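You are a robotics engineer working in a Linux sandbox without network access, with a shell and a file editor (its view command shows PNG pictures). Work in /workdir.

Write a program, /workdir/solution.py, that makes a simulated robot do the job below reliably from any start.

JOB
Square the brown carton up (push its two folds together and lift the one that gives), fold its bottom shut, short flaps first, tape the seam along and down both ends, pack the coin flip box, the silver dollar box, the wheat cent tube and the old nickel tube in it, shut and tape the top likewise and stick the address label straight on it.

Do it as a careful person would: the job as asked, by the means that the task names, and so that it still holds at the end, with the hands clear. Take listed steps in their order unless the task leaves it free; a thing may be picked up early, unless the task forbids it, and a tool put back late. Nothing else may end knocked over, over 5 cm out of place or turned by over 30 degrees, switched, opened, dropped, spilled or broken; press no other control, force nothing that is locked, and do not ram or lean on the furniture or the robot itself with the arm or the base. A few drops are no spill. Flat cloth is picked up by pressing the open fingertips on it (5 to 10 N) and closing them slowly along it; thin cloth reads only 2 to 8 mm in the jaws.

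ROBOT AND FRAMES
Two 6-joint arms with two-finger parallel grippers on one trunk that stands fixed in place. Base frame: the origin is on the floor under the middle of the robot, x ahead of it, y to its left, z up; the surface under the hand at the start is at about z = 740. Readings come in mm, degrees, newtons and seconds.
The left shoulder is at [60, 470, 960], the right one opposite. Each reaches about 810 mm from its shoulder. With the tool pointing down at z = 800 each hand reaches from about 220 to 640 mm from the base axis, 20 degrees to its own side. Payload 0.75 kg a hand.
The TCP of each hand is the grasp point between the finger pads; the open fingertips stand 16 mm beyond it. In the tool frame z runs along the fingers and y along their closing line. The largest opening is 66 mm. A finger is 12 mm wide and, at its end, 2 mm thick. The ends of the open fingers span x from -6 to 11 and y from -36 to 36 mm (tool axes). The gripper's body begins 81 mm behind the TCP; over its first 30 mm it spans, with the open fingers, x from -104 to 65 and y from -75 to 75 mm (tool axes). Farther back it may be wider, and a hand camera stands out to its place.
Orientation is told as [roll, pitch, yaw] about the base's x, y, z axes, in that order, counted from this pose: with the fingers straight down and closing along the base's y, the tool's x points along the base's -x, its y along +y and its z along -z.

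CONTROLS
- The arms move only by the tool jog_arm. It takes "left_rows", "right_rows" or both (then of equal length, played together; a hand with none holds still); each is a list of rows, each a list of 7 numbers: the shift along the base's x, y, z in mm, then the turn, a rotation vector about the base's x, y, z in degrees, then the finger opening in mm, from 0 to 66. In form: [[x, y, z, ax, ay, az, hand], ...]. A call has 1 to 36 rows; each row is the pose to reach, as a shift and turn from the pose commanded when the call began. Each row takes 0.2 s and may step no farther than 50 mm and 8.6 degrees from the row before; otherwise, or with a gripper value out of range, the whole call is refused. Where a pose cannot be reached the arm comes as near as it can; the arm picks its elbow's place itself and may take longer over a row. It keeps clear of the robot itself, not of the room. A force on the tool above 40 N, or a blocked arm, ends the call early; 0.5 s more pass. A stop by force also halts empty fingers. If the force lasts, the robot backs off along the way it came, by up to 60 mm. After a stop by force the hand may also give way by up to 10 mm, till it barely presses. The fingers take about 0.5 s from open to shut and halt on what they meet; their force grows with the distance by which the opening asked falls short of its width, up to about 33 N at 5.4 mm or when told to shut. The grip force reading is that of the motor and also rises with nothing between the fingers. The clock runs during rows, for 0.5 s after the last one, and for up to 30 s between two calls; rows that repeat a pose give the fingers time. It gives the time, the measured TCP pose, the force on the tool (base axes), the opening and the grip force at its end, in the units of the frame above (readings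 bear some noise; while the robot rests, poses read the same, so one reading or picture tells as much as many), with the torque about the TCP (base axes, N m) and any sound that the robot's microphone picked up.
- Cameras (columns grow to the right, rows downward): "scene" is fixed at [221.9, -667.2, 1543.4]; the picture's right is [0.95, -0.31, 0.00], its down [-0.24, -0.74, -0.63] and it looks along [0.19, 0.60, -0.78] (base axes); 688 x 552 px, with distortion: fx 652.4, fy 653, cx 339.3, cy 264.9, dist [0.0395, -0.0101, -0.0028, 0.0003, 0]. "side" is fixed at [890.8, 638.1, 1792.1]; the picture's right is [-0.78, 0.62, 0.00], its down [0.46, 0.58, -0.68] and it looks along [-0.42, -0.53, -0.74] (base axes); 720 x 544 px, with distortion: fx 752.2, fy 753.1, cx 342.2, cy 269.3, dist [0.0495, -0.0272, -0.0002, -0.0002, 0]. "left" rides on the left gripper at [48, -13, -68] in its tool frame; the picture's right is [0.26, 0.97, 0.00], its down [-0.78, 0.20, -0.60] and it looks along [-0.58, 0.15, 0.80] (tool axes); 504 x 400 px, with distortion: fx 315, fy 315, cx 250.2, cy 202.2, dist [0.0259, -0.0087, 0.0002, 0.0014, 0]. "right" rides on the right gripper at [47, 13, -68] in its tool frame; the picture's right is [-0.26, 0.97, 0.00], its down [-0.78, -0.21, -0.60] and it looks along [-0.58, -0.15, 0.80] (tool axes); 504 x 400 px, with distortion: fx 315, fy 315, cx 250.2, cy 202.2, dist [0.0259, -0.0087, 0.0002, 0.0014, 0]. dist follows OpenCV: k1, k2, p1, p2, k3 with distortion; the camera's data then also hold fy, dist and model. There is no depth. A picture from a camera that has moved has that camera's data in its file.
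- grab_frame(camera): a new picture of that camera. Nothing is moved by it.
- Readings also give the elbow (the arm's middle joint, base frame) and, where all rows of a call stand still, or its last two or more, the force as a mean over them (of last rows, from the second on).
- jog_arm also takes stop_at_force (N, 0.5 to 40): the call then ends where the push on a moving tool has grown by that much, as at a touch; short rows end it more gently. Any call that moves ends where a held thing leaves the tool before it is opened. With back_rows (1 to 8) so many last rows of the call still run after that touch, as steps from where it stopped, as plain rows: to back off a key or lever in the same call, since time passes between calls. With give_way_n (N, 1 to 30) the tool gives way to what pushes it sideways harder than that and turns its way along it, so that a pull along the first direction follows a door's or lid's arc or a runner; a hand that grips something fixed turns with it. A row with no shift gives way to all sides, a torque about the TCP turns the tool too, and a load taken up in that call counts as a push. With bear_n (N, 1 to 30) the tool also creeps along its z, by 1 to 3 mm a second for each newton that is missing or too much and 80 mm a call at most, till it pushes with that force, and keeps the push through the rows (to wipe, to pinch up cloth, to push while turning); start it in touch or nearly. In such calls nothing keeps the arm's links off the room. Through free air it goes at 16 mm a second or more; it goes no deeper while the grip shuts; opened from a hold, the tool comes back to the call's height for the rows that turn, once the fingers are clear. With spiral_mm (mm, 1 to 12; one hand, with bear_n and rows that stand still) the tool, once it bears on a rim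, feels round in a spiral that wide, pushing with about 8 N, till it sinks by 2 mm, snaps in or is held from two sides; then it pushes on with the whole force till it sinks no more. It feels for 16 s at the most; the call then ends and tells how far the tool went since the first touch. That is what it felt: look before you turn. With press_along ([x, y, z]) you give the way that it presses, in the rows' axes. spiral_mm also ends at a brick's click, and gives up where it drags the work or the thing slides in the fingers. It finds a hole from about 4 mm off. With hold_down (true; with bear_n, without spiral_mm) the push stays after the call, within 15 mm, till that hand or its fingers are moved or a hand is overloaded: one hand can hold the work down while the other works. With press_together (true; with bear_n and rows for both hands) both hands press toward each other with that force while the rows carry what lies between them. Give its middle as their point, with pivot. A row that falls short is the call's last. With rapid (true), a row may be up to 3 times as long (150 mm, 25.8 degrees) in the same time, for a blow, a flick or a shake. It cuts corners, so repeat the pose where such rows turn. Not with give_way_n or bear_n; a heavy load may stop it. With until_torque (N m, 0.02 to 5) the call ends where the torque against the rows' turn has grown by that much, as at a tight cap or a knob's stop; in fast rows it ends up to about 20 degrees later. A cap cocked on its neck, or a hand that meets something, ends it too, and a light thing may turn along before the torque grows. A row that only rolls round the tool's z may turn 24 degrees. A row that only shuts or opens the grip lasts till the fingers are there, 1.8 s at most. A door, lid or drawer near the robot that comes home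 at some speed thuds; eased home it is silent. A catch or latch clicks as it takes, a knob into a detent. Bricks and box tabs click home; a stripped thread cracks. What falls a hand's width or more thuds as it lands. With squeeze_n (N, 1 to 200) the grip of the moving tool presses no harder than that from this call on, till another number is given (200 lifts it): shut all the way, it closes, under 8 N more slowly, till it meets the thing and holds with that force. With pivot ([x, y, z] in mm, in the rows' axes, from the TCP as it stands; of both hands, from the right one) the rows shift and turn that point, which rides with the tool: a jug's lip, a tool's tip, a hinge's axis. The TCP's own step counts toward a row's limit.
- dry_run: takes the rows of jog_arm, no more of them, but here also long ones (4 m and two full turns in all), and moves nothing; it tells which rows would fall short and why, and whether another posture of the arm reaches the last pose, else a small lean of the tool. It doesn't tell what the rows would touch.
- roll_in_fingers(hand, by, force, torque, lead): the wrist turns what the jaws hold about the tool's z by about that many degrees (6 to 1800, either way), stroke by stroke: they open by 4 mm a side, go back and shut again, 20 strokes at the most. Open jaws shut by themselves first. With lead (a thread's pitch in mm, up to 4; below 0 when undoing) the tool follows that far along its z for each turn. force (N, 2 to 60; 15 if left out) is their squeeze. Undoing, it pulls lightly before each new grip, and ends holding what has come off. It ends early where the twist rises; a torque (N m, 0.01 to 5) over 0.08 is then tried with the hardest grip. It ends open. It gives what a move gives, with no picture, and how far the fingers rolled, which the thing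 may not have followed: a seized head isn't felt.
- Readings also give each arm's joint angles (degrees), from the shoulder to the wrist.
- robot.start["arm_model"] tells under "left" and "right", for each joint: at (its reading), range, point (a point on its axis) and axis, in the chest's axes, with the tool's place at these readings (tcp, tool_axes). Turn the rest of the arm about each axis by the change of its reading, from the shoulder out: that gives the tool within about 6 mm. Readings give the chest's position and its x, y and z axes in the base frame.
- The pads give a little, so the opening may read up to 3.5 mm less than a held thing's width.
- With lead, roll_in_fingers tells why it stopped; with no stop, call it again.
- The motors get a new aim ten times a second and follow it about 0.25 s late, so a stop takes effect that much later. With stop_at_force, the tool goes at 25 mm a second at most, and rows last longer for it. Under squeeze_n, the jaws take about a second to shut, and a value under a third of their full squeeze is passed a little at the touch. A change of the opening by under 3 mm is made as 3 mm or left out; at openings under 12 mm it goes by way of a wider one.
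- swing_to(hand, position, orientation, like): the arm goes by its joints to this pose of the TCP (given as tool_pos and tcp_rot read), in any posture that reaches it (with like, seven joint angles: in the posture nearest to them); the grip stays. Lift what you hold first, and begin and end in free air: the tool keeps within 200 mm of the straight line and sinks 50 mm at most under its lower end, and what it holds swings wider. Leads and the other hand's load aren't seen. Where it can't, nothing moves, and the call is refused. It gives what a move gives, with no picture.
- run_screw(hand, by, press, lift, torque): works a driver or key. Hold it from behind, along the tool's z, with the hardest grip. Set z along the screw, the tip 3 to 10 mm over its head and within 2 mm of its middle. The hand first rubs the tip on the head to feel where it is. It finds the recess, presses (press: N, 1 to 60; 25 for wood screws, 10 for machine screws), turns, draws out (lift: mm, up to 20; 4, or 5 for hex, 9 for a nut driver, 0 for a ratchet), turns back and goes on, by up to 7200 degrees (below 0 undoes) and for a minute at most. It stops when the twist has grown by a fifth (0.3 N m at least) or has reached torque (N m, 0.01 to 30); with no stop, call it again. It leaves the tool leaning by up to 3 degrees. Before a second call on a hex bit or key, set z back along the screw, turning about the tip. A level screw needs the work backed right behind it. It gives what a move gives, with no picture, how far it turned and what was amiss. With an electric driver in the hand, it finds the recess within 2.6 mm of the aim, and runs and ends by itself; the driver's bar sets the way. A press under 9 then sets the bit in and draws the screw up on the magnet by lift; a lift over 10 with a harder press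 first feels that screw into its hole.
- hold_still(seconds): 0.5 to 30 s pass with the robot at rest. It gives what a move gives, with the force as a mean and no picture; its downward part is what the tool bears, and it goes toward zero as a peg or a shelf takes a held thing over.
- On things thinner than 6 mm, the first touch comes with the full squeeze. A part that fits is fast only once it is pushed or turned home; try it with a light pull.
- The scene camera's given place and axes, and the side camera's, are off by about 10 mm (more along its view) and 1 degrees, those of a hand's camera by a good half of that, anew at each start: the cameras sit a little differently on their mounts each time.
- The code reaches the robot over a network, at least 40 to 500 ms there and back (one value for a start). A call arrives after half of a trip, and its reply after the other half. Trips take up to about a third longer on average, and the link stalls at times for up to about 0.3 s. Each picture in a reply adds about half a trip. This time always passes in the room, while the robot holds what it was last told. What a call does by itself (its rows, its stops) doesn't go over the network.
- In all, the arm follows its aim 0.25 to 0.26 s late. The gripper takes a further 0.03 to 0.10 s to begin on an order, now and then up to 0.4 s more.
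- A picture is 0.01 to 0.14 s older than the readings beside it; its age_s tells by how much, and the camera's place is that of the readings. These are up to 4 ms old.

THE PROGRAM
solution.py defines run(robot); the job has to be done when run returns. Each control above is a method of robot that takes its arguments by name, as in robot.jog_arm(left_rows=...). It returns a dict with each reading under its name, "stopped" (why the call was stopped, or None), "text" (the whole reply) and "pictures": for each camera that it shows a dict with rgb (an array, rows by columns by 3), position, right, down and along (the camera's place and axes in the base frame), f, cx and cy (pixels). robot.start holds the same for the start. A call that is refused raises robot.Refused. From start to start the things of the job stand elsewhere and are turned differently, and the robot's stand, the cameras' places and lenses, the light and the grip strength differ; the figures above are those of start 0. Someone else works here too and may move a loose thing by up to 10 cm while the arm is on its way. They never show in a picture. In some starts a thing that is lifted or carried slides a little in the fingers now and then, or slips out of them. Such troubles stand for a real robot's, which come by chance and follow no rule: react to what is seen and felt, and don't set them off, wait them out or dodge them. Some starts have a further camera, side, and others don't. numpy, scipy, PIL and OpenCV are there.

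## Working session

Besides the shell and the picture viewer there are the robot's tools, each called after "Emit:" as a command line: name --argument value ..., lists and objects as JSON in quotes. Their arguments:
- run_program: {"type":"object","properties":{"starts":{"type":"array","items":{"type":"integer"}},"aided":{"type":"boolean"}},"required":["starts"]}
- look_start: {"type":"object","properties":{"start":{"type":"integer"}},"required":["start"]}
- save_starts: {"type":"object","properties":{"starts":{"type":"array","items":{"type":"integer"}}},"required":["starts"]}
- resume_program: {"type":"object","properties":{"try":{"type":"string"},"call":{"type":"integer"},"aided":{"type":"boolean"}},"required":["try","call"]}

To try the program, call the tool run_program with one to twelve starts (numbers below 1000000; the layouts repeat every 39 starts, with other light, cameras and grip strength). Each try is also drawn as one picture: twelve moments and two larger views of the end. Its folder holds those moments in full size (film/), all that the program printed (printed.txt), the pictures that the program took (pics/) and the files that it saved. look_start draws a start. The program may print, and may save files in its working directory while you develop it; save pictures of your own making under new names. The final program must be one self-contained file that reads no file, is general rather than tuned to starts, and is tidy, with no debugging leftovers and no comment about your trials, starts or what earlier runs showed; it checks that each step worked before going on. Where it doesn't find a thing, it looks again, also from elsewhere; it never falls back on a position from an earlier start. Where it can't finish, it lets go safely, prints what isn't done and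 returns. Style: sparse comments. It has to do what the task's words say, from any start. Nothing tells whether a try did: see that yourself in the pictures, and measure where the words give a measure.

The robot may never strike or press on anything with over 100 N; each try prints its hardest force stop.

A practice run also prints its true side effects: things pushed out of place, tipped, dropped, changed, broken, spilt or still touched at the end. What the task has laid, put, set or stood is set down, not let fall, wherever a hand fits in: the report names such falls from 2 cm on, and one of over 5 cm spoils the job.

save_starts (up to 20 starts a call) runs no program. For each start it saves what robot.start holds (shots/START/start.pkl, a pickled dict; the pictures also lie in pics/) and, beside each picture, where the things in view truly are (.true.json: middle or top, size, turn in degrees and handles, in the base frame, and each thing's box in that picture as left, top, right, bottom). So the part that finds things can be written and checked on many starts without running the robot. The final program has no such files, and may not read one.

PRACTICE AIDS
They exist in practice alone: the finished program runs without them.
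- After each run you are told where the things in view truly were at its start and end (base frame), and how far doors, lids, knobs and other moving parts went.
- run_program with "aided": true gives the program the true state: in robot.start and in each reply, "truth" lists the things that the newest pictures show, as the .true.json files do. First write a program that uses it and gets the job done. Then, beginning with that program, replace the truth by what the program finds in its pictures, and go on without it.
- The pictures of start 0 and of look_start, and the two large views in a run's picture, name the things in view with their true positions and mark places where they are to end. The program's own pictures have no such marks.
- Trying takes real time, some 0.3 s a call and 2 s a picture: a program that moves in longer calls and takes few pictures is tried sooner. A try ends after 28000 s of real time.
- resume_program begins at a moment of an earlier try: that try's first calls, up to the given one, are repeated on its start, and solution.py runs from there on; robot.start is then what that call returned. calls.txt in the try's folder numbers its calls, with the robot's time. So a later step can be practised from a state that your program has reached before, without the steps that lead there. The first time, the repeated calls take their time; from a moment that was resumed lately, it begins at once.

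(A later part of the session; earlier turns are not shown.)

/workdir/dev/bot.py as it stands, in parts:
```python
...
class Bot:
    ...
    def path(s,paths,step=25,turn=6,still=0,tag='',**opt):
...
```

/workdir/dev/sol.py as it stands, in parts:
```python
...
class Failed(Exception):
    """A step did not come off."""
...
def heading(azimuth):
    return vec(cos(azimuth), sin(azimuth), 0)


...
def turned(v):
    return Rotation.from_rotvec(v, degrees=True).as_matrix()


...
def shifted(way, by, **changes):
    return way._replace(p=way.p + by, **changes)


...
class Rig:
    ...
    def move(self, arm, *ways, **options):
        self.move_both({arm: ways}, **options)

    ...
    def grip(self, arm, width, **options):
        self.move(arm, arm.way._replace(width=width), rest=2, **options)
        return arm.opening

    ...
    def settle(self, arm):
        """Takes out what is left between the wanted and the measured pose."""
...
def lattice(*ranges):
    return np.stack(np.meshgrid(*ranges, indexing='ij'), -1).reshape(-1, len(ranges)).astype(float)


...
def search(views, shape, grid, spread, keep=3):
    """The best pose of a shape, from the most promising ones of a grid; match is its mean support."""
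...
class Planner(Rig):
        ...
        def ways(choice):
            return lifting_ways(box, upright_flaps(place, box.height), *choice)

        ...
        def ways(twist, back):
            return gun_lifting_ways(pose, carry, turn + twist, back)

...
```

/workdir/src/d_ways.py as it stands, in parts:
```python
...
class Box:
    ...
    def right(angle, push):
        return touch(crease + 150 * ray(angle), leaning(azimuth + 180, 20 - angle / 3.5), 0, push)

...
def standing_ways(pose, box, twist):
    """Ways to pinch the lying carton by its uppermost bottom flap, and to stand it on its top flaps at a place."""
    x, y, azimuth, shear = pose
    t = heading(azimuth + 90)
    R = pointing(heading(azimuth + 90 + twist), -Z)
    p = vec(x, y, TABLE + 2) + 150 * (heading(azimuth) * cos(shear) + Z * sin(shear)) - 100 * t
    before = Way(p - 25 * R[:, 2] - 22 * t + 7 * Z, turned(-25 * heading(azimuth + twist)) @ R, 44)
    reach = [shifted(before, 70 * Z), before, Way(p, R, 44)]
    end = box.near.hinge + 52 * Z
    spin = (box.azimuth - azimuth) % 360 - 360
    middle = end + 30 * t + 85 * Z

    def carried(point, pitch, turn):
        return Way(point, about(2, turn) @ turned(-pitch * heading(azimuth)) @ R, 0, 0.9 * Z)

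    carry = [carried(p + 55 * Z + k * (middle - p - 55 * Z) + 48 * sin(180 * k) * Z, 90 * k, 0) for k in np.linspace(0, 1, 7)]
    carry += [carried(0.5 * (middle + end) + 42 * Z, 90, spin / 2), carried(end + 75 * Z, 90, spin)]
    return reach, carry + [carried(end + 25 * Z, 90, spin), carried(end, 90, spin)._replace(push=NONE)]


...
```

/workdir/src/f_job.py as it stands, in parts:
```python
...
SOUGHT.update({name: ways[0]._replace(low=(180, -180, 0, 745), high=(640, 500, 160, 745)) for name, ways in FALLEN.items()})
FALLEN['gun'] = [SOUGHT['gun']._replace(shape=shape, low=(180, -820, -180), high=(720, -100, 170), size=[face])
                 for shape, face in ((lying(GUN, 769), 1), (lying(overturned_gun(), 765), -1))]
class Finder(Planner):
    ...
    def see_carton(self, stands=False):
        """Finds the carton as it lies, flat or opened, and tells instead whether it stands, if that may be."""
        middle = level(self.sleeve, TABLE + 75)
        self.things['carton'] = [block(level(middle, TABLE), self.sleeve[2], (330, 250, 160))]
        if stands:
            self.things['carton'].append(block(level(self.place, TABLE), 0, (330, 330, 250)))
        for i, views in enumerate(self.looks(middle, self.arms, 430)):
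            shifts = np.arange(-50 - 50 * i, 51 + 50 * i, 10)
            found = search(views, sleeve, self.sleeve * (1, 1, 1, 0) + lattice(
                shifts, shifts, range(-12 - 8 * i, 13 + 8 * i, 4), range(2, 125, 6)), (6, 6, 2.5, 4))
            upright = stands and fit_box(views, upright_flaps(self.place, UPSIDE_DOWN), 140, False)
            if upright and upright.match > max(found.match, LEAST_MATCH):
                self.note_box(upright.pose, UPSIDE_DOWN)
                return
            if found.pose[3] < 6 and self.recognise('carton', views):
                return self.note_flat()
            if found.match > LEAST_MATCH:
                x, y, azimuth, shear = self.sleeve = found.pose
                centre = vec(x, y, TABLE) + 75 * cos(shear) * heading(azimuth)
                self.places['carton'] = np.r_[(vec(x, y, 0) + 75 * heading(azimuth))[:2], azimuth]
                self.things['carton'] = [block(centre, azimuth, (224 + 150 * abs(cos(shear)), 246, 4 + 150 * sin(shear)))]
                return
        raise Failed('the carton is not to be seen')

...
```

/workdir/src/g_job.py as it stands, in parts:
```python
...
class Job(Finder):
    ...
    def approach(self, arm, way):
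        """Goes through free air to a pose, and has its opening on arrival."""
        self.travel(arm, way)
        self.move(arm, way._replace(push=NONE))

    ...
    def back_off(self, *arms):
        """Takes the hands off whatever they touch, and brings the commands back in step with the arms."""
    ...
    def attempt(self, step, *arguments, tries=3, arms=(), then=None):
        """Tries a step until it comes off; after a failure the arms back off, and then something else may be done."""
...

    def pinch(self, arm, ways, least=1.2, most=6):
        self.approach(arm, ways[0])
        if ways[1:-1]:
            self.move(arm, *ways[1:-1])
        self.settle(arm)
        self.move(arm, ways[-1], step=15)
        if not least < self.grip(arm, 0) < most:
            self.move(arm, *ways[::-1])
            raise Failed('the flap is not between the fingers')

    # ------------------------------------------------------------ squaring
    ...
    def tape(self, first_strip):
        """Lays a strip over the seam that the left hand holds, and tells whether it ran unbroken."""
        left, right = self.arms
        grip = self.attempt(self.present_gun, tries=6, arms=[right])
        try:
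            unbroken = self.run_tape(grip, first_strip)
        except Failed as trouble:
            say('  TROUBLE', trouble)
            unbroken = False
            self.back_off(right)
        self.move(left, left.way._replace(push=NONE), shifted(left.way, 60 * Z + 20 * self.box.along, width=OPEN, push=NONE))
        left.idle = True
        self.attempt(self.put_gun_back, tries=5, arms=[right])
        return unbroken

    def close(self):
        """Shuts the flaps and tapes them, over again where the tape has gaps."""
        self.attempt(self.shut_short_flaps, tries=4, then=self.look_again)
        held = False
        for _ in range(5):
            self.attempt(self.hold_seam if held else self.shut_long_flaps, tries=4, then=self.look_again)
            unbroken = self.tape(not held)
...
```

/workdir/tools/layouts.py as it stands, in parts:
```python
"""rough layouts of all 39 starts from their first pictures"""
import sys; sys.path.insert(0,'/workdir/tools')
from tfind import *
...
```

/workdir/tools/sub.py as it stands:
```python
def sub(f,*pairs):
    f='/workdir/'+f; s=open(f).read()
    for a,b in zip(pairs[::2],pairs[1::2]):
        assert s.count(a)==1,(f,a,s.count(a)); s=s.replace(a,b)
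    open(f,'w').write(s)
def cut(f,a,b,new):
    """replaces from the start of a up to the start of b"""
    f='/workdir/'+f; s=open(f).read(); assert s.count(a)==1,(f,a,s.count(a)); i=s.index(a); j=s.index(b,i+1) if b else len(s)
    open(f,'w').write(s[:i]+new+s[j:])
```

```bash
cd /workdir && cat src/a_base.py
```

```text
"""Makes up the carton, packs it, tapes it shut and labels it. Units: mm, degrees, newtons."""
from collections import namedtuple
from contextlib import suppress

import cv2
import numpy as np
from scipy.spatial.transform import Rotation

TABLE = 740.0
DEG = np.pi / 180
X, Y, Z = np.eye(3)
NONE = np.zeros(3)


class Failed(Exception):
    """A step did not come off."""


class Slipped(Failed):
    """What a hand held has left it."""


# ---------------------------------------------------------------- geometry

def vec(*values):
    return np.array(values, float)


def norm(v):
    return np.linalg.norm(v, axis=-1)


def unit(v):
    return v / norm(v)[..., None]


def sin(a):
    return np.sin(a * DEG)


def cos(a):
    return np.cos(a * DEG)


def wrap(a, period=360):
    return (a + period / 2) % period - period / 2


def heading(azimuth):
    return vec(cos(azimuth), sin(azimuth), 0)


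def azimuth_of(v):
    return np.arctan2(v[1], v[0]) / DEG


def level(p, z=0.0):
    return vec(p[0], p[1], z)


def about(axis, angle):
    """Rotation about the x (0), y (1) or z (2) axis; the angle may be an array."""
    i, j = (axis + 1) % 3, (axis + 2) % 3
    R = np.zeros(np.shape(angle) + (3, 3))
    R[..., axis, axis] = 1
    R[..., i, i] = R[..., j, j] = cos(angle)
    R[..., j, i] = sin(angle)
    R[..., i, j] = -sin(angle)
    return R


def turned(v):
    return Rotation.from_rotvec(v, degrees=True).as_matrix()


def turn_of(R):
    return Rotation.from_matrix(R).as_rotvec(degrees=True)


def pointing(z, y):
    """Tool axes with the fingers along z, closing along y."""
    z = unit(z)
    y = unit(y - z * (z @ y))
    return np.stack([np.cross(y, z), y, z], 1)


def leaning(azimuth, tilt, spin=0):
    """Tool axes with the fingers tilted from straight down toward an azimuth."""
    return about(2, azimuth) @ about(1, 180 - tilt) @ about(2, spin)


Block = namedtuple('Block', 'centre axes half')


def block(foot, azimuth, size):
    """An upright cuboid, given by the middle of its underside."""
    return Block(foot + size[2] / 2 * Z, about(2, azimuth), vec(*size) / 2)


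# ---------------------------------------------------------------- arms

DOWN = leaning(0, 0)
OPEN = 66.0
TIP = vec(-5, 0, 16)
RANGES = np.array([(-175, 175), (-104, 70), (20, 178), (-175, 175), (6, 126), (-175, 175)], float)
UPPER_ARM, FOREARM, HAND = vec(60, 0, 300), 300.0, 200.0
SAG = vec(.13, .13, .1, .65, .42, 1.8)  # degrees for each N m of the arm's own weight
GIVE = vec(.76, .21, .21, .9, .43, 2)  # degrees for each N m that the tool is to exert
MOST_GIVE = 6.5  # degrees at the shoulder; much more counts as a blocked arm
STICTION = vec(.07, .14, .1, .12, .14, .18)
PARKED = {'left': vec(-8, -9, 89, -3, 85, 70), 'right': vec(-17, -27, 116, 13, 70, -110)}
FINGER_BALLS = 10
NOTHING = np.zeros((0, 4))

# A pose of the tool with its opening and the force (or force and torque) that it is to exert.
Way = namedtuple('Way', 'p R width push', defaults=(None, NONE))


def touch(point, R, width=0, push=NONE, tip=TIP):
    return Way(point - R @ tip, R, width, push)


def leading_tip(R):
    """The higher corner of the shut fingers' end, which goes ahead when they lean."""
    return vec(1 + 6 * np.sign(R[2, 0]), 0, 16)


def shifted(way, by, **changes):
    return way._replace(p=way.p + by, **changes)


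def wrench(push):
    return np.r_[push, np.zeros(6 - len(push))]


def slack(q):
    """Degrees left to the nearest joint limit or singular posture."""
    if q is None:
        return -99.0
    return min((q - RANGES[:, 0]).min(), (RANGES[:, 1] - q).min())


class Arm:
    def __init__(self, name, side, reply):
        self.name, self.side = name, side
        self.shoulder = vec(60, 470 * side, 960)
        self.mirror = vec(-side, 1, 1, -side, 1, -side)
        self.offset = np.zeros(6)  # true less read joint angles
        self.held, self.grasped = NOTHING, 0  # balls round what is carried, in tool axes, and its width
        self.width = OPEN
        self.idle = True  # free to make room for the other arm
        self.take(reply)
        self.rest_here()

    def take(self, reply):
        self.opening = reply[self.name + '_width']
        self.read_pose = (vec(*reply[self.name + '_tool_pos']),
                          Rotation.from_euler('xyz', reply[self.name + '_tcp_rot'], degrees=True).as_matrix() @ DOWN)
        q = np.delete(reply[self.name + '_joint angles'], 2) * self.mirror
        finer = self.solve(*self.read_pose)
        self.read = finer if finer is not None and abs(finer - q).max() < 0.4 else q

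    def rest_here(self):
        self.sense, self.trim, self.push = np.zeros((3, 6))
        self.goal, self.sent = self.q, self.aim(self.q, self.sense, self.push)
        self.in_step = False  # whether the commanded pose is known exactly

    @property
    def q(self):
        return self.read + self.offset

    @property
    def pose(self):
        return self.links(self.q)[:2]

    @property
    def way(self):
        return Way(*self.links(self.goal)[:2], self.width, self.push)

    @property
    def tip(self):
        p, R = self.pose
        return p + R @ leading_tip(R)

    def links(self, q):
        """Tool point, tool axes, elbow, wrist and joint axes for one or many postures."""
        R, axes = np.eye(3), []
        for joint, axis in enumerate((2, 1, 1, 2, 1, 2)):
            R = R @ about(axis, q[..., joint])
            axes.append(R[..., axis])
            if joint == 1:
                elbow = self.shoulder + R @ UPPER_ARM
        wrist = elbow + FOREARM * axes[3]
        return wrist + HAND * axes[5], R, elbow, wrist, np.array(axes)

    def solve(self, p, R):
        w = p - HAND * R[:, 2] - self.shoulder
        upper, crank = norm(UPPER_ARM), np.arctan2(UPPER_ARM[0], UPPER_ARM[2]) / DEG
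        c = (w @ w - upper ** 2 - FOREARM ** 2) / (2 * upper * FOREARM)
        if abs(c) > 1:
            return None
        elbow = np.arccos(c) / DEG
        rise = (np.arctan2(norm(w[:2]), w[2]) - np.arctan2(FOREARM * sin(elbow), upper + FOREARM * c)) / DEG
        M = (about(2, azimuth_of(w)) @ about(1, rise + elbow)).T @ R
        return vec(azimuth_of(w), rise - crank, elbow + crank, azimuth_of(M[:, 2]),
                   np.arccos(np.clip(M[2, 2], -1, 1)) / DEG, azimuth_of(vec(-M[2, 0], M[2, 1])))

    def weight(self, q):
        """Torques of the arm's own weight on its joints."""
        _, R, elbow, wrist, axes = self.links(q)
        pivots = np.array([self.shoulder] * 2 + [elbow] + [wrist] * 3)
        masses = ((1, .8, self.shoulder + .68 * (elbow - self.shoulder)), (2, .8, elbow + .35 * (wrist - elbow)),
                  (3, .12, elbow + .85 * (wrist - elbow)), (4, .3, wrist + 40 * R[:, 2]),
                  (5, .75, wrist + R @ vec(-12, 0, 100)))
        return sum((np.arange(6) <= joint) * (np.cross(at - pivots, -9.81e-3 * kg * Z) * axes).sum(1)
                   for joint, kg, at in masses)

    def aim(self, q, sense, push):
        """What to command so that the soft, sticky joints come to q while the tool exerts a push."""
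        p, _, elbow, wrist, axes = self.links(q)
        exerted = (np.cross(axes, p - np.array([self.shoulder] * 2 + [elbow] + [wrist] * 3)) @ push[:3]
                   + axes @ push[3:]) / 1000
        weight = self.weight(q)
        friction = STICTION + .07 * abs(weight) * vec(0, 1, 1, 0, 0, 0)
        given = GIVE * exerted / max(1, abs(GIVE * exerted)[0] / MOST_GIVE)
        return q + self.trim - self.offset - SAG * weight + given + sense * friction

    def balls(self, q, width, loaded=True):
        """Centres and radii of balls that cover the fingers, the hand, its load and the arm."""
        fingers = [(x, s * (width / 2 + y), z, r) for s in (-1, 1) for x, y, z, r in
                   ((1, 1, 10, 7), (2, 3, -5, 11), (1, 6, -25, 18), (-14, 10, -52, 18), (16, 10, -52, 18))]
        body = [(0, s * (width / 2 + 14), -74, 22) for s in (-1, 1)]
        body += [(x, y, -97, 21) for x in (-10, 10) for y in (-60, -30, 0, 30, 60)]
        body += [(-13, 0, -125, 32), (-86, -6, -125, 30), (-86, 6, -125, 30), (-55, 0, -132, 22),
                 (53, -13 * self.side, -92, 16), (0, 0, -160, 36), (0, 0, -200, 38)]
        local = np.vstack([fingers, body, self.held[:None if loaded else 0]])
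        p, R, elbow, wrist, _ = self.links(q)
        along = vec(0, .2, .4, .6, .8)[:, None]
        centres = [p[..., None, :] + local[:, :3] @ np.swapaxes(R, -1, -2),
                   elbow[..., None, :] + along * (wrist - elbow)[..., None, :],
                   self.shoulder + (along + .1) * (elbow - self.shoulder)[..., None, :]]
        return np.concatenate(centres, -2), np.r_[local[:, 3], 52, 46, 40, 36, 38, [44] * 5]


class Rig:
    """Both arms, and the blocks that they have to keep clear of."""

    def __init__(self, robot):
        self.robot = robot
        self.left, self.right = Arm('left', 1, robot.start), Arm('right', -1, robot.start)
        self.arms = (self.left, self.right)
        self.heard = ''
        self.chance = np.random.default_rng(0)
        self.things = {'table': [block(vec(600, 0, TABLE - 200), 0, (1200, 2400, 200))],
                       'room': [block(vec(-50, 0, 635), 0, (450, 1300, 200)),
                                block(vec(400, -1000, 600), 0, (1600, 360, 1200))]}

    def call(self, control, **arguments):
        try:
            reply = getattr(self.robot, control)(**arguments)
        except self.robot.Refused as refusal:
            raise Failed(f'{control} was refused: {refusal}')
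        if 'left_tool_pos' in reply:
            for arm in self.arms:
                arm.take(reply)
        self.heard += reply.get('heard') or ''
        return reply

    def other(self, arm):
        return self.right if arm is self.left else self.left

    def gaps(self, points, ignore=()):
        """Signed distance from each point to the nearest thing."""
        centre, axes, half = map(np.array, zip(*[b for name, blocks in self.things.items() if name not in ignore
                                                 for b in blocks]))
        local = (points @ np.hstack(axes)).reshape(points.shape[:-1] + (-1, 3)) - (centre[:, None] @ axes)[:, 0]
        d = abs(local) - half
        return (norm(np.maximum(d, 0)) + np.minimum(d.max(-1), 0)).min(-1)

    def room(self, arm, postures, width, ignore=(), fingers=True, alone=False):
        """Least distance from the arm to anything else, for each posture."""
        centres, radii = arm.balls(postures, width)
        free = (self.gaps(centres, ignore) - radii)[:, 0 if fingers else FINGER_BALLS:-5].min(1)
        return free if alone else np.minimum(free, self.apart(arm, postures) - 20)

    def apart(self, arm, postures):
        """Least distance to the other arm, for each posture."""
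        other = self.other(arm)
        (centres, radii), (theirs, sizes) = arm.balls(postures, arm.width), other.balls(other.goal, other.width)
        return (norm(centres[..., None, :] - theirs) - sizes - radii[:, None]).min((1, 2))

    def ease(self, arm, ways, ignore=('carton',), fingers=False, held=NOTHING):
        """How comfortably a run of poses can be taken: 1 with room to spare, under 0 not at all."""
        postures = [arm.solve(w.p, w.R) for w in ways]
        least = min(slack(q) for q in postures)
        if least < 0:
            return max(least / 20 - 0.5, -1)
        postures = np.array(postures)
        whirl = max((abs(a - b).max() - norm(turn_of(v.R @ w.R.T)) for a, b, v, w in zip(postures, postures[1:], ways, ways[1:])), default=0)
        if whirl > 100:
            return -1.0
        kept, arm.held = arm.held, held
        room = self.room(arm, postures, max(w.width or 0 for w in ways), ignore, fingers, alone=True).min()
        arm.held = kept
        return min(1, least / 10, (postures[:, 2].min() - 22) / 25, room / 20, (110 - whirl) / 40)

    def route(self, arm, target):
        """Postures to pass through on a free way to the target."""
        ends = np.array([arm.goal, target])
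        at_ends = self.room(arm, ends, arm.width) - 2

        def spare(stops):
            legs = zip([arm.goal] + stops, stops + [target])
            q = np.vstack([np.linspace(a, b, int(abs(a - b)[:3].max() / 2 + abs(a - b)[3:].max() / 6) + 2)
                           for a, b in legs])
            gone = np.r_[0, np.cumsum(norm(np.diff(arm.links(q)[0], axis=0)))]
            wanted = np.minimum(25, np.minimum(at_ends[0] + gone / 4, at_ends[1] + (gone[-1] - gone) / 4))
            return (self.room(arm, q, arm.width) - wanted).min()

        def raised(q, by):
            p, R = arm.links(q)[:2]
            return arm.solve(p + by * Z, R)

        tries = [[]] + [[raised(ends.mean(0), by)] for by in (60, 130)]
        tries += [[raised(arm.goal, a), raised(target, b)] for a in (50, 120) for b in (50, 120)]
        best, most = [], -np.inf
        for n in range(700):
            if n < len(tries):
                stops = tries[n]
            else:
                base = best if len(best) == 2 and n % 2 else np.linspace(*ends, 4)[1:3] - vec(0, 20, 0, 0, 0, 0)
                spread = vec(12, 12, 15, 30, 20, 40) * self.chance.uniform(0.2, 1.3)
                stops = [q + spread * self.chance.normal(size=6) for q in base]
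            if all(slack(q) > 0 for q in stops):
                margin = spare(stops)
                if margin > most:
                    best, most = stops, margin
                if margin >= 0:
                    break
        if most < -15:
            raise Failed(f'no free way for the {arm.name} arm')
        return best + [target]

    def travel(self, arm, way, rest=0):
        """Goes to a pose through free air."""
        target = way if isinstance(way, np.ndarray) else arm.solve(way.p, way.R)
        if slack(target) < 0:
            raise Failed(f'the {arm.name} arm cannot reach that far')
        if self.other(arm).idle and self.apart(arm, target[None]) < 100:
            self.park(self.other(arm))
        arm.trim = np.zeros(6)
        self.play({arm: self.joint_steps(arm, self.route(arm, target))}, rest)
        if not arm.in_step or norm(arm.pose[0] - arm.way.p) > 9 or abs(arm.q - arm.goal).max() > 20:
            self.swing(arm, arm.goal)

    def park(self, *arms):
        for arm in arms or self.arms:
            if abs(arm.goal - PARKED[arm.name]).max() > 1:
                self.travel(arm, PARKED[arm.name], rest=2)
            arm.idle = True

    def joint_steps(self, arm, stops):
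        steps = []
        for a, b in zip([arm.goal] + stops, stops):
            p, R = arm.links(np.linspace(a, b, 21))[:2]
            turn = norm(turn_of(R[1:] @ np.swapaxes(R[:-1], 1, 2))).max()
            n = int(max(abs(a - b).max() / 8, 20 * turn / 7, 20 * norm(np.diff(p, axis=0)).max() / 35)) + 1
            steps += [(q, arm.width, np.zeros(6)) for q in np.linspace(a, b, n + 1)[1:]]
        return steps

    def move(self, arm, *ways, **options):
        self.move_both({arm: ways}, **options)

    def move_both(self, runs, step=25, turn=6, rest=1, **options):
        """Goes in straight lines from pose to pose, the arms in step with each other."""
        steps = {arm: [] for arm in runs}
        at = {arm: arm.way for arm in runs}
        for ways in zip(*runs.values()):
            to = {arm: Way(w.p, w.R, at[arm].width if w.width is None else w.width, wrench(w.push))
                  for arm, w in zip(runs, ways)}
            n = int(max(max(norm(b.p - a.p) / step, norm(turn_of(b.R @ a.R.T)) / turn, norm((b.push - a.push)[:3]) / 3)
                        for a, b in zip(at.values(), to.values())) + 0.999) or 1
            for arm in runs:
                a, b = at[arm], to[arm]
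                for k in np.arange(1, n + 1) / n:
                    q = arm.solve(a.p + k * (b.p - a.p), turned(k * turn_of(b.R @ a.R.T)) @ a.R)
                    if slack(q) < -3 or abs(q - (steps[arm][-1][0] if steps[arm] else arm.goal)).max() > 90:
                        raise Failed(f'the {arm.name} arm cannot follow that line')
                    steps[arm].append((q, b.width, a.push + k * (b.push - a.push)))
            at = to
        self.play(steps, rest, **options)

    def grip(self, arm, width, **options):
        self.move(arm, arm.way._replace(width=width), rest=2, **options)
        return arm.opening

    def play(self, steps, rest=0, **options):
        """Sends rows of (posture, opening, push), split so that none is too long."""
        count = max(map(len, steps.values())) + rest
        last = {arm: (arm.goal, arm.sense, arm.sent) for arm in steps}
        rows = []
        for i in range(count):
            row, parts = {}, 1
            for arm, run in steps.items():
                q, width, push = run[min(i, len(run) - 1)]
                sense = np.clip(last[arm][1] + (q - last[arm][0]) / 0.15, -1, 1)
                row[arm] = (q, sense, arm.aim(q, sense, push), width, push)
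                p, R = arm.links(np.array([last[arm][2], row[arm][2]]))[:2]
                longest = max(norm(p[1] - p[0]) / 45, norm(turn_of(R[1] @ R[0].T)) / 8, abs(q - last[arm][0]).max() / 12)
                parts = max(parts, int(longest) + 1)
            for k in np.arange(1, parts + 1) / parts:
                rows.append({arm: (*r[:2], last[arm][2] + k * (r[2] - last[arm][2]), *r[3:]) for arm, r in row.items()})
            last = row
        for first in range(0, len(rows), 36):
            batch = rows[first:first + 36]
            arguments = {}
            for arm in steps:
                p, R = arm.links(np.array([arm.sent] + [row[arm][2] for row in batch]))[:2]
                widths = [row[arm][3] for row in batch]
                arguments[arm.name + '_rows'] = np.c_[p[1:] - p[0], turn_of(R[1:] @ R[0].T), widths].tolist()
            resting = {arm: arm.read for arm in self.arms if arm not in steps}
            reply = self.call('jog_arm', **arguments, **options)
            for arm in steps:
                arm.goal, arm.sense, arm.sent, arm.width, arm.push = batch[-1][arm]
                arm.idle = False
            try:
                self.check(reply, list(steps))
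            finally:
                for arm in resting if reply['stopped'] else ():
                    self.press_on(arm, resting[arm])

    def press_on(self, arm, read):
        """A stop of one arm also sets the other one's command back to where that stood."""
        arm.sent, arm.in_step = read, False
        if arm.push.any():
            self.play({arm: [(arm.goal, arm.width, arm.push)]}, rest=1)

    def check(self, reply, arms):
        """Raises if a move was stopped or fell short, or if a hand has lost its load."""
        stopped = reply['stopped'] or ''
        for arm in arms if 'out of reach' in reply['text'] else ():
            arm.in_step = False
        short = 'out of reach' in reply['text'] and any(norm(arm.pose[0] - arm.way.p) > 15 for arm in arms)
        emptied = [arm for arm in arms if len(arm.held) and (arm.opening < arm.grasped / 2 - 2
                                                              or 'left the tool' in stopped and arm.name in stopped)]
        for arm in arms if stopped or short else ():
            arm.rest_here()
            if arm.opening > arm.width + 5 and not len(arm.held):
                arm.width = arm.opening
        for arm in emptied:
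            arm.held = NOTHING
        if emptied:
            raise Slipped('the load has slipped out of the fingers')
        if stopped or short:
            raise Failed(stopped or 'the arm fell short of its way')

    def swing(self, arm, q):
        """A short move by the joints, after which the commanded pose is known exactly."""
        sense, push = np.sign(q - arm.goal), np.zeros(6)
        sent = arm.aim(q, sense, push)
        p, R = arm.links(sent)[:2]
        self.call('swing_to', hand=arm.name, position=p.tolist(), like=np.insert(sent * arm.mirror, 2, 0).tolist(),
                  orientation=Rotation.from_matrix(R @ DOWN).as_euler('xyz', degrees=True).tolist())
        arm.goal, arm.sense, arm.sent, arm.push, arm.in_step = q, sense, sent, push, True

    def settle(self, arm):
        """Takes out what is left between the wanted and the measured pose."""
        for _ in range(3):
            p, R = arm.pose
            if norm(p - arm.way.p) < 2.5 and norm(turn_of(R @ arm.way.R.T)) < 1.5:
                return
            short = arm.goal - arm.q
            arm.trim = np.clip(arm.trim + 0.7 * short, -2, 2)
            arm.sense = np.clip(arm.sense + short / 0.3, -1, 1)
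            self.play({arm: [(arm.goal, arm.width, arm.push)]}, rest=1)
```

```bash
cd /workdir && cat src/e_plan.py; cat tools/full.sh tools/fakeall.sh; cat solution.py
```

```text
# ---------------------------------------------------------------- where to work

def strain(eases):
    """Cost of a choice, from how comfortable each of its parts is."""
    return sum((1 - ease) ** 2 + 3 * (ease < 0) for ease in eases)


def cheapest(choices, parts, bias=lambda choice: 0):
    """The choice of least strain and bias, and the ease of its tightest part."""
    best, least, tightest = None, np.inf, -1
    for choice in sorted(choices, key=bias):
        cost, eases = bias(choice), []
        if cost >= least:
            break
        for ease in parts(choice):
            eases.append(min(ease, 1))
            cost += strain(eases[-1:])
            if cost >= least:
                break
        else:
            best, least, tightest = choice, cost, min(eases)
    return best, tightest


def upright_flaps(place, height):
    return Box(np.r_[place[:3], 90, 0, 0, 0, 0], height)


def shut(box):
    return Box(np.r_[box.pose[:4], 90, 90, 90, 90], box.height)


def sheet_outline(pose):
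    return level(pose, TABLE + 4) + outline((-185, 185), (-123, 123), 0, 30)[:, 0] @ about(2, pose[2]).T


class Planner(Rig):
    """Knows where things are, and chooses where and how the arms can work among them."""

    def __init__(self, robot):
        super().__init__(robot)
        self.places = {}

    def put(self, name, pose):
        self.places[name] = pose
        foot, turn = level(pose, TABLE), about(2, pose[2])
        if name == 'leaflet':
            axes = turn @ about(1, 30)
            self.things[name] = [Block(foot + axes @ vec(70, 0, 140), axes, vec(70, 212, 170))]
        elif name in GOODS:
            self.things[name] = [block(level(pose, pose[3]), pose[2], pose[4:])]
        elif name in FOOTPRINTS:
            face = pose[3] if name == 'gun' else 1
            self.things[name] = [block(foot + turn @ vec(x, face * y, 0), pose[2], size) for x, y, size in FOOTPRINTS[name]]

    def footing(self, points):
        """How far points lie behind the table's front edge."""
        edge = self.places['table edge']
        return (points - level(edge)) @ heading(edge[2])

    def closing_eases(self, box):
        left, right = self.arms
        around = box.at(0, 0, TABLE + 4 - box.height) + outline((-113, 113), (-78, 78), 0, 40)[:, 0] @ about(2, box.azimuth).T
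        yield self.gaps(around, ('table', 'carton')).min() / 25
        yield min(self.footing(box.at(65, -75)) / 15, self.footing(box.at(110, -75)) / 50 + 1)
        pinch, bend, meet, _, press = near_flap_ways(box)
        yield self.ease(left, pinch + bend[-1:])
        pinch, bend = far_flap_ways(box)
        yield self.ease(left, pinch + bend[::5] + side_hold_ways(box, bend[-1], 70, 140)[::2])
        yield self.ease(right, meet[::2] + press[-1:])
        for flap in (box.left, box.right):
            pinch, bend = short_fold_ways(box, flap)
            yield self.ease(right, pinch + bend[4::6] + crease_ways(box, flap)[0][::3])
        yield self.taping_ease(box, DIPPED, 0)

    def taping_ease(self, box, grip, lean):
        runs = tape_ways(box, grip, lean)
        return self.ease(self.right, runs[0] + runs[2][::3] + runs[3][2:] + runs[4][:6] + runs[7], ('carton', 'gun'), held=gun_balls(grip))

    def taping(self, box, grip):
        """Runs of the gun, which leans a little where the arm cannot hold it upright."""
        lean, ease = cheapest(range(-12, 13, 2), lambda c: [self.taping_ease(box, grip, c)], lambda c: abs(c) / 12)
        if ease < 0:
            raise Failed('the tape gun cannot be led along the seam')
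        return tape_ways(box, grip, lean)

    def flipping_eases(self, box):
        swept = np.array([box.at(end, -215, TABLE + 50 - box.height) for end in (-110, 110)])
        yield self.gaps(swept, ('table', 'carton')).min() / 80 + 0.7
        yield self.footing(box.at(30, -85)) / 15
        for arm, ways in zip(self.arms, flip_ways(box)):
            yield self.ease(arm, ways[::3])

    def clasping(self, here, there):
        """For each arm the first of those ways, with the hand turned as far as it needs, and the rest of these."""
        def run(side, twist):
            return [touch(way.p + way.R @ TIP, about(2, twist) @ way.R, 0, way.push) for way in here[side][:5]] + there[side][5:]

        return {arm: run(side, cheapest(range(-40, 41, 10), lambda twist: [self.ease(arm, run(side, twist)[:6])],
                                        lambda twist: abs(twist) / 50)[0]) for side, arm in enumerate(self.arms)}

    def lifting(self, box, place):
        def ways(choice):
            return lifting_ways(box, upright_flaps(place, box.height), *choice)

        return ways(cheapest(lattice(range(-30, 31, 15), (-1, 1)), lambda c: [self.ease(self.right, sum(ways(c), []))],
                             lambda c: abs(c[0]) / 150)[0])

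    def side_hold(self, box, hold):
        choice = cheapest(lattice((60, 72, 84), range(128, 153, 4)), lambda c: [self.ease(self.left, side_hold_ways(box, hold, *c))],
                          lambda c: c[0] / 200 + c[1] / 20)[0]
        return side_hold_ways(box, hold, *choice)

    def gun_ways(self, pose, carry, turn=0):
        """The grasp on the gun, twisted a little where the wrist cannot roll far enough, and the ways up from it."""
        def ways(twist, back):
            return gun_lifting_ways(pose, carry, turn + twist, back)

        def parts(choice):
            grasp, lifting = ways(*choice)
            yield self.ease(self.right, [grasp, lifting[1], lifting[-1]], ignore=['gun'])

        return ways(*cheapest(lattice(range(-12, 13, 2), range(0, 121, 30)), parts, lambda c: abs(c[0]) / 14 + c[1] / 200)[0])

    def peeling(self):
        """How the left hand is twisted for taking the label."""
        def parts(twist):
            yield self.ease(self.left, sum(peeling_ways(self.places['feeder'], twist), []), ignore=('feeder', 'carton'))

        return cheapest(range(-48, 49, 6), parts, lambda twist: abs(twist) / 50)[0]

    def labelling(self, box, twist):
        return cheapest((40, 35, 45, 30, 50), lambda dip: [self.ease(self.left, labelling_ways(box, dip, twist))],
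                        lambda dip: abs(dip - 40) / 200)

    def work_place(self):
        """Where the carton is to stand: x, y and the azimuth of its left end."""
        def parts(place):
            high, low = upright_flaps(place, UPSIDE_DOWN), upright_flaps(place, UPRIGHT)
            yield from self.closing_eases(high)
            yield from self.flipping_eases(high)
            yield from self.closing_eases(low)
            yield self.labelling(low, twist)[1]
            self.things['carton'] = [low.block]
            for name in GOODS:
                if norm(self.places[name][:2] - low.at(110)[:2]) < 200:
                    yield self.taking_ease(name)

        kept, twist = self.things['carton'], self.peeling()
        best = cheapest(lattice(range(368, 490, 15), range(-231, -70, 15), range(112, 139, 5)), parts,
                        lambda place: norm((place - vec(428, -156, 122)) / vec(300, 300, 60)))
        self.things['carton'] = kept
        return best

    def squaring(self, pose, leans=None):
        """How the left hand leans for squaring the flat carton where it lies, and the ease of that."""
        a = heading(pose[2])
        fold = level(pose, TABLE + 3) - 193 * a

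        def parts(lean):
            for arm, ways in zip(self.arms, opening_ways(fold, fold + 228 * a, pose[2], lean)):
                ways = [shifted(ways[0], (6 - 8 * arm.side) * a)] + ways[3:7:3] + ways[9:14] + ways[-3:]
                yield self.ease(arm, ways)
                yield self.ease(arm, ways[:-3], ignore=('carton', 'table'), fingers=True) + 0.25
                yield self.ease(arm, ways[-3:], ignore=('carton', 'table'), fingers=True) / 2 + 0.5

        return cheapest(leans or fold_leans(pose[2]), parts, lambda lean: abs(lean[0] - pose[2] - 12) / 100 + lean[1] / 100)

    def standing_up(self, pose, place):
        """How the right hand is turned for standing the carton up, and the ease of that."""
        def parts(twist):
            reach, carry = standing_ways(pose, upright_flaps(place, UPSIDE_DOWN), twist)
            yield self.ease(self.right, reach + carry)

        return cheapest(range(-30, 46, 15), parts, lambda twist: abs(twist) / 150)

    def squaring_place(self, pose, place):
        """Where to slide the flat carton so that both hands can square it and the right one can stand it up."""
        def parts(to):
            on_the_way = np.array([sheet_outline(pose + k * (to - pose)) for k in np.linspace(0, 1, 5)])
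            free = self.gaps(on_the_way, ('table', 'carton')).min(1)
            if norm(to - pose):
                yield min(free[-1] / 20, free[-1] / 2, (free.min() - min(0, free[0]) + 3) / 10)
            a, t = heading(to[2]), heading(to[2] + 90)
            yield min(self.footing(level(to) + end * a - 25 * t) for end in (-195, 195)) / 25
            yield self.squaring(to, leans)[1]
            yield self.standing_up(np.r_[(level(to) - 75 * a)[:2], to[2], 88], place)[1]

        leans, shifts = fold_leans(pose[2]), lattice(range(-165, 61, 15), range(-150, 181, 15), [0])
        return cheapest(pose + shifts, parts, lambda to: norm(to - pose) / 600 + 0.25 * (norm(to - pose) > 0))

    def grasp(self, arm, name, pose, style):
        """The azimuth for a grasp on a good, and its ease."""
        def parts(azimuth):
            way = good_grasp(pose, azimuth, *style)
            yield self.ease(arm, [way, shifted(way, 90 * Z), hovering(way)], ignore=[name])
            sides = vec(-1, 1) * way.width / 2
            fingers = np.vstack([lattice((-4, 6), sides + (-3, 3), (14, -10)), lattice((-22, 0, 24), sides + (-17, 17), [-33])])
            yield self.gaps(way.p + fingers @ way.R.T, (name, 'table', 'board')).min() / 6

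        return cheapest(pose[2] + np.arange(0, 360, 90 if abs(pose[4] - pose[5]) < 3 else 180), parts)

    def taking_ease(self, name):
        return max(self.grasp(arm, name, self.places[name], style)[1]
                   for arm, styles in ((self.left, FETCHING_STYLES[:4]), (self.right, [PACKING_STYLE])) for style in styles)

    def handover_place(self, name, style):
        """Where the left hand can set a good down for the right one."""
        board, size = self.places['board'], self.places[name][4:]

        def pose_at(spot):
            inside = (abs((level(spot) - level(board)) @ about(2, board[2]))[:2] < (110, 85)).all()
            return np.r_[spot, TABLE + 8 * inside, size]

        def parts(spot):
            pose = pose_at(spot)
            rim = level(pose, pose[3] + 5) + outline(size[0] * vec(-.5, .5), size[1] * vec(-.5, .5), 0, 20)[:, 0] @ about(2, pose[2]).T
            yield min(self.footing(rim).min() / 15, self.gaps(rim, ('table', 'board', name)).min() / 18)
            beyond = (abs((rim - level(board)) @ about(2, board[2]))[:, :2] - (110, 85)).max(1)
            yield 1 - beyond.max() / 10 if pose[3] > TABLE else beyond.min() / 12
            yield self.grasp(self.right, name, pose, PACKING_STYLE)[1]
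            yield self.grasp(self.left, name, pose, style)[1]

        spot, ease = cheapest(lattice(range(240, 571, 15), range(-85, 200, 15), range(0, 121, 20)), parts,
                              lambda spot: norm((spot - vec(320, 50, 66)) / vec(900, 900, 300)))
        return pose_at(spot), ease

    def fetching(self, name):
        """The style in which the left hand is to fetch a good, or None if the right one takes it itself."""
        def parts(style):
            yield self.grasp(self.left, name, self.places[name], style)[1]
            yield self.handover_place(name, style)[1]

        direct = self.grasp(self.right, name, self.places[name], PACKING_STYLE)[1]
        if direct < 0.5:
            style, ease = cheapest(FETCHING_STYLES, parts, lambda style: style[0] / 80 + abs(style[1]) / 50)
            return style if direct < max(ease, 0.05) else None


FOOTPRINTS = {'gun': ((9, 0, (128, 24, 45)), (128, 24, (110, 72, 58)), (128, 24, (72, 110, 58)), (210, -15, (74, 62, 56))),
              'feeder': ((31, 0, (108, 120, 76)), (-39, 0, (36, 78, 76))),
              'board': ((0, 0, (220, 170, 8)),), 'carton': ((0, 0, (370, 246, 14)),)}
cd /workdir; python3 tools/build.py
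cat > solution.py <<X
import sys; sys.path.insert(0,'/workdir/dev')
from dev import *
def run(robot):
    j=Dev(robot); ${3:-pass}; j.go(${1:-0},${2:-99})
X
cd /workdir; python3 tools/build.py >/dev/null; export OMP_NUM_THREADS=1
python3 tools/fake.py $(seq 0 2 38) > /tmp/f0.txt 2>&1 & python3 tools/fake.py $(seq 1 2 38) > /tmp/f1.txt 2>&1; wait; cat /tmp/f0.txt /tmp/f1.txt | grep -E "^[0-9]" | sort -n | tr -d "'" | cut -c1-330
import sys; sys.path.insert(0,'/workdir/dev')
from dev import *
def run(robot):
    j=resume(robot,'118_start181','t523')
    play=j.play
    def split(steps,rest=0,**o):
        if j.right in steps and len(steps[j.right])>50 and j.n>=528:
            run=steps[j.right]; play({j.right:run[:24]},0)
            for i in range(24,min(len(run),48),3):
                play({j.right:run[i:i+3]},0)
                say(i,'L',vec(*j.last['left_contact_force']),'R',vec(*j.last['right_contact_force']),j.right.opening,j.left.pose[0]-j.left.way.p,j.right.pose[0]-j.right.way.p,j.heard[-12:])
                for c in ('left','side','scene'): j.picture(c)
            raise KeyError
        play(steps,rest,**o)
        say(j.n,'L',vec(*j.last['left_contact_force']),'R',vec(*j.last['right_contact_force']))
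    j.play=split
    try: j.run_tape(*j.tape_args)
    except Exception as e: say('END',repr(e)); [j.picture(c) for c in ('left','side','scene')]
    j.dump()
```

```bash
cd /workdir && cp -r src /tmp/src_bak12 && cat > /tmp/e1.py <<'E'
import sys; sys.path.insert(0,'/workdir/tools')
from sub import *
sub('src/d_ways.py', """    before = Way(p - 25 * R[:, 2] - 22 * t + 7 * Z, turned(-25 * heading(azimuth + twist)) @ R, 44)
    reach = [shifted(before, 70 * Z), before, Way(p, R, 44)]
""", """    before, halfway = (Way(p - back + up * Z, turned(-dip * heading(azimuth + twist)) @ R, 44)
                       for back, up, dip in ((25 * R[:, 2] + 22 * t, 7, 25), (5 * t, 5, 17)))
    reach = [shifted(before, 70 * Z), before, halfway, Way(p, R, 44)]
""")
sub('src/g_job.py', """    def pinch(self, arm, ways, least=1.2, most=6):
        self.approach(arm, ways[0])
        if ways[1:-1]:
            self.move(arm, *ways[1:-1])
        self.settle(arm)
        self.move(arm, ways[-1], step=15)
        if not least < self.grip(arm, 0) < most:
            self.move(arm, *ways[::-1])
            raise Failed('the flap is not between the fingers')
""", """    def pinch(self, arm, ways):
        \"\"\"Takes hold of a flap, which the first half of the ways keeps clear of.\"\"\"
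        clear, near = ways[:len(ways) // 2], ways[len(ways) // 2:]
        self.approach(arm, clear[0])
        if clear[1:]:
            self.move(arm, *clear[1:])
        self.settle(arm)
        try:
            self.move(arm, *near, step=15)
        except Failed:
            self.move(arm, *clear[::-1])
            raise
        if not 1.2 < self.grip(arm, 0) < 6:
            self.move(arm, *ways[::-1])
            raise Failed('the flap is not between the fingers')
""", """        self.attempt(self.put_gun_back, tries=5, arms=[right])
        return unbroken
""", """        try:
            self.attempt(self.put_gun_back, tries=5, arms=[right])
        except Failed:
            if len(right.held):
                raise
            self.back_off(right)
            self.doubts.append('the tape gun may not be back in its place')
        return unbroken
""")
sub('src/f_job.py', "high=(720, -100, 170), size=[face])", "high=(720, 200, 170), size=[face])",
"""            shifts = np.arange(-50 - 50 * i, 51 + 50 * i, 10)
            found = search(views, sleeve, self.sleeve * (1, 1, 1, 0) + lattice(
                shifts, shifts, range(-12 - 8 * i, 13 + 8 * i, 4), range(2, 125, 6)), (6, 6, 2.5, 4))
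""", """            shifts, turns = np.arange(-50 - 50 * i, 51 + 50 * i, 10), np.arange(-12 - 12 * i * i, 13 + 12 * i * i, 4)
            found = search(views, sleeve, self.sleeve * (1, 1, 1, 0) + lattice(shifts, shifts, turns, range(2, 125, 6)), (6, 6, 2.5, 4))
""")
E
python3 /tmp/e1.py && grep -n "self.pinch(" src/*.py && time sh tools/fakeall.sh
```

```text
src/g_job.py:170:        self.pinch(self.right, reach)
src/g_job.py:239:            self.pinch(left, hold)
src/g_job.py:240:        self.pinch(right, short_fold_ways(box, getattr(box, name))[0])
src/g_job.py:279:        self.pinch(left, pinch)
src/g_job.py:286:        self.pinch(left, pinch)
0 ok 937 [ 428. -156.  127.] 0 (array([30., 24., 63.]), 0.74) {view_from>carton.lT: -19} cos0.57 old .l old .r whea.l whea.r coin.l coin.r silv.l silv.r cos0.58
1 ok 1012 [ 443. -186.  122.] 0 (array([  45.,   30., -105.]), 0.4) {view_from>carton.lT: -27} cos0.59 old .l old .r whea.l(36, -20) whea.r coin.l coin.r silv.l silv.r
2 ok 938 [ 443. -186.  127.] 0 (array([  15.,   18., -138.]), 0.17) {open_sheet>wheat c.l: -13, view_from>carton.lT: -20} cos0.56 old .r whea.l(36, -20) whea.r coin.l coin.r silv.l silv.r cos0.54
3 ok 899 [ 413. -186.  127.] 0 (array([  45.,   24., -138.]), 0.3) {view_from>carton.lT: -11} cos0.54 old .r whea.r coin.l coin.r silv.l silv.r cos0.57
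4 ok 910 [ 428. -156.  127.] 0 (array([  0.,  18., -42.]), 0.52) {view_from>carton.lT: -25} cos0.54 old .l old .r whea.l whea.r coin.r silv.r cos0.58
5 ok 929 [ 428. -156.  127.] 0 (array([30., 24., 63.]), 0.42) {view_from>carton.lT: -11} cos0.59 old .l old .r whea.l whea.r coin.l(12, 0)=0.26 coin.ho0.15 coin.r silv.l silv.r
6 ok 963 [ 428. -156.  127.] 0 (array([  45.,   18., -165.]), 0.93) {view_from>carton.lT: -28} cos0.59 old .l old .r whea.l whea.r coin.l coin.r silv.l silv.r cos0.56
7 ok 913 [ 428. -156.  127.] -12 (array([  45.,   36., -102.]), 0.58) {view_from>carton.lT: -12} cos0.59 old .l old .r whea.r coin.l coin.r silv.l silv.r cos0.61
8 ok 995 [ 428. -156.  127.] 0 (array([  15.,   18., -138.]), 0.16) {buckle>gun.r: -4, open_sheet>wheat c.l: -13, view_from>carton.lT: -19} cos0.61 old .l old .r whea.l whea.r coin.l coin.r silv.l silv.r cos0.58
9 ok 903 [ 428. -171.  122.] 0 (array([30., 18., 42.]), -0.26) {buckle>silver .l: -10, open_sheet>silver .l: -19, view_from>carton.lT: -12} cos0.61 old .r whea.r coin.l coin.r silv.l(36, 0) silv.r cos0.62
10 ok 943 [ 428. -156.  127.] 0 (array([30., 18., 42.]), 0.24) {view_from>carton.lT: -9} cos0.60 old .l old .r whea.l whea.r coin.l coin.r silv.l silv.r cos0.58
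11 ok 922 [ 413. -171.  122.] 0 (array([  0.,  18., -42.]), 0.39) {view_from>carton.lT: -24} cos0.59 old .l old .r whea.l whea.r coin.l coin.r silv.l silv.r cos0.63
12 ok 961 [ 443. -186.  122.] 12 (array([  30.,   24., -117.]), 0.67) {view_from>carton.lT: -12} cos0.58 old .l old .r whea.l=0.23 whea.r coin.l coin.r silv.l silv.r cos0.62
13 ok 916 [ 428. -156.  127.] 0 (array([  45.,   18., -165.]), 0.11) {view_from>carton.lT: -26} cos0.54 old .l old .r whea.l whea.r coin.l coin.r silv.r cos0.58
14 ok 934 [ 428. -156.  127.] 0 (array([15., 18., 42.]), 0.85) {view_from>carton.lT: -18} cos0.61 old .l old .r whea.l whea.r coin.l coin.r silv.l silv.r cos0.56
15 ok 958 [ 428. -156.  127.] 6 (array([  0.,  18., -42.]), 0.84) {view_from>carton.lT: -29} cos0.57 old .l old .r whea.l whea.r coin.l coin.r silv.l silv.r
16 ok 975 [ 413. -186.  127.] -24 (array([  45.,   30., -105.]), 0.7) {view_from>carton.lT: -22} cos0.54 old .l old .r whea.l whea.r coin.l coin.r silv.l silv.r cos0.58
17 ok 941 [ 368. -201.  117.] 0 (array([30., 30., 75.]), 0.62) {view_from>carton.lT: -17} cos0.65 old .l old .r whea.l whea.r coin.l coin.r silv.r cos0.64
18 ok 950 [ 428. -156.  127.] 0 (array([  15.,   18., -138.]), 0.49) {view_from>carton.lT: -4} cos0.56 old .l old .r whea.l whea.r coin.l coin.r silv.l silv.r cos0.58
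19 ok 962 [ 428. -156.  127.] 0 (array([30., 30., 75.]), 0.81) {view_from>carton.lT: -18} cos0.58 old .l old .r whea.l whea.r coin.l coin.r silv.l silv.r cos0.62
20 ok 999 [ 443. -156.  127.] 0 (array([15., 18., 42.]), 0.41) {view_from>carton.lT: -13} cos0.55 old .l old .r whea.l(12, 0) whea.r coin.l coin.r silv.l silv.r cos0.59
21 ok 969 [ 428. -156.  127.] 0 (array([  45.,   36., -102.]), 0.98) {view_from>carton.lT: -13} cos0.59 old .l old .r whea.l whea.r coin.l coin.r silv.l silv.r cos0.60
22 ok 947 [ 443. -156.  127.] 0 (array([  0.,  18., -42.]), 0.62) {view_from>carton.lT: -26} cos0.60 old .l old .r whea.l whea.r coin.l coin.r silv.l silv.r cos0.62
23 ok 961 [ 428. -156.  127.] 0 (array([  45.,   36., -102.]), 0.89) {view_from>carton.lT: -9} cos0.58 old .l old .r whea.l whea.r coin.l coin.r silv.l silv.r cos0.64
24 ok 892 [ 413. -186.  122.] 0 (array([15., 18., 42.]), 0.5) {view_from>carton.lT: -16} cos0.62 old .r whea.r coin.l coin.r silv.l silv.r cos0.61
25 ok 940 [ 383. -186.  122.] 0 (array([  0.,  18., -42.]), 0.56) {view_from>carton.lT: -22} cos0.62 old .l old .r whea.l whea.r coin.l coin.r silv.r cos0.60
26 ok 946 [ 428. -156.  127.] -18 (array([  45.,   36., -102.]), 0.83) {view_from>carton.lT: -12} cos0.55 old .l old .r whea.l whea.r coin.l coin.r silv.l silv.r cos0.60
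27 ok 947 [ 398. -186.  122.] 0 (array([30., 18., 42.]), 0.56) {view_from>carton.lT: -9} cos0.59 old .l old .r whea.l whea.r coin.l coin.r silv.l silv.r cos0.62
28 ok 957 [ 428. -156.  127.] 0 (array([30., 18., 42.]), 1.0) {view_from>carton.lT: -11} cos0.59 old .l old .r whea.l whea.r coin.l coin.r silv.l silv.r cos0.57
29 ok 916 [ 428. -156.  127.] 0 (array([15., 18., 42.]), 0.64) {view_from>carton.lT: -21} cos0.59 old .l old .r whea.r coin.l coin.r silv.l silv.r
30 ok 896 [ 428. -156.  127.] 0 (array([  45.,   36., -102.]), 0.59) {view_from>carton.lT: -9} cos0.60 old .l old .r whea.l whea.r coin.l coin.r silv.r cos0.53
31 ok 953 [ 428. -156.  127.] 0 (array([15., 18., 42.]), 0.86) {view_from>carton.lT: -22} cos0.57 old .l old .r whea.l whea.r coin.l coin.r silv.l silv.r cos0.59
32 ok 968 [ 428. -156.  127.] 0 (array([  45.,   24., -138.]), 0.68) {view_from>carton.lT: -10} cos0.59 old .l old .r whea.l whea.r coin.l coin.r silv.l silv.r cos0.62
33 ok 973 [ 428. -156.  127.] 0 (array([  45.,   18., -165.]), 0.84) {view_from>carton.lT: -29} cos0.57 old .l old .r whea.l whea.r coin.l coin.r silv.l silv.r cos0.56
34 ok 982 [ 428. -141.  127.] 0 (array([15., 18., 42.]), 0.5) {view_from>carton.lT: -21} cos0.60 old .l old .r whea.l whea.r coin.l coin.r silv.l silv.r
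35 ok 958 [ 428. -156.  127.] 0 (array([  0.,  18., -42.]), 0.84) {view_from>carton.lT: -22} cos0.56 old .l old .r whea.l whea.r coin.l coin.r silv.l silv.r cos0.59
36 ok 954 [ 428. -156.  127.] -6 (array([15., 18., 42.]), 0.95) {view_from>carton.lT: -20} cos0.59 old .l old .r whea.l whea.r coin.l coin.r silv.l silv.r
37 ok 965 [ 428. -156.  127.] 0 (array([  0.,  18., -42.]), 0.68) {view_from>carton.lT: -28} cos0.61 old .l old .r whea.l whea.r coin.l coin.r silv.l silv.r cos0.58
38 ok 965 [ 428. -141.  127.] 0 (array([  0.,  18., -42.]), 0.5) {view_from>carton.lT: -18} cos0.59 old .l old .r whea.l whea.r coin.l coin.r silv.l silv.r cos0.56
real	8m34.314s
user	15m9.595s
sys	0m1.506s
```

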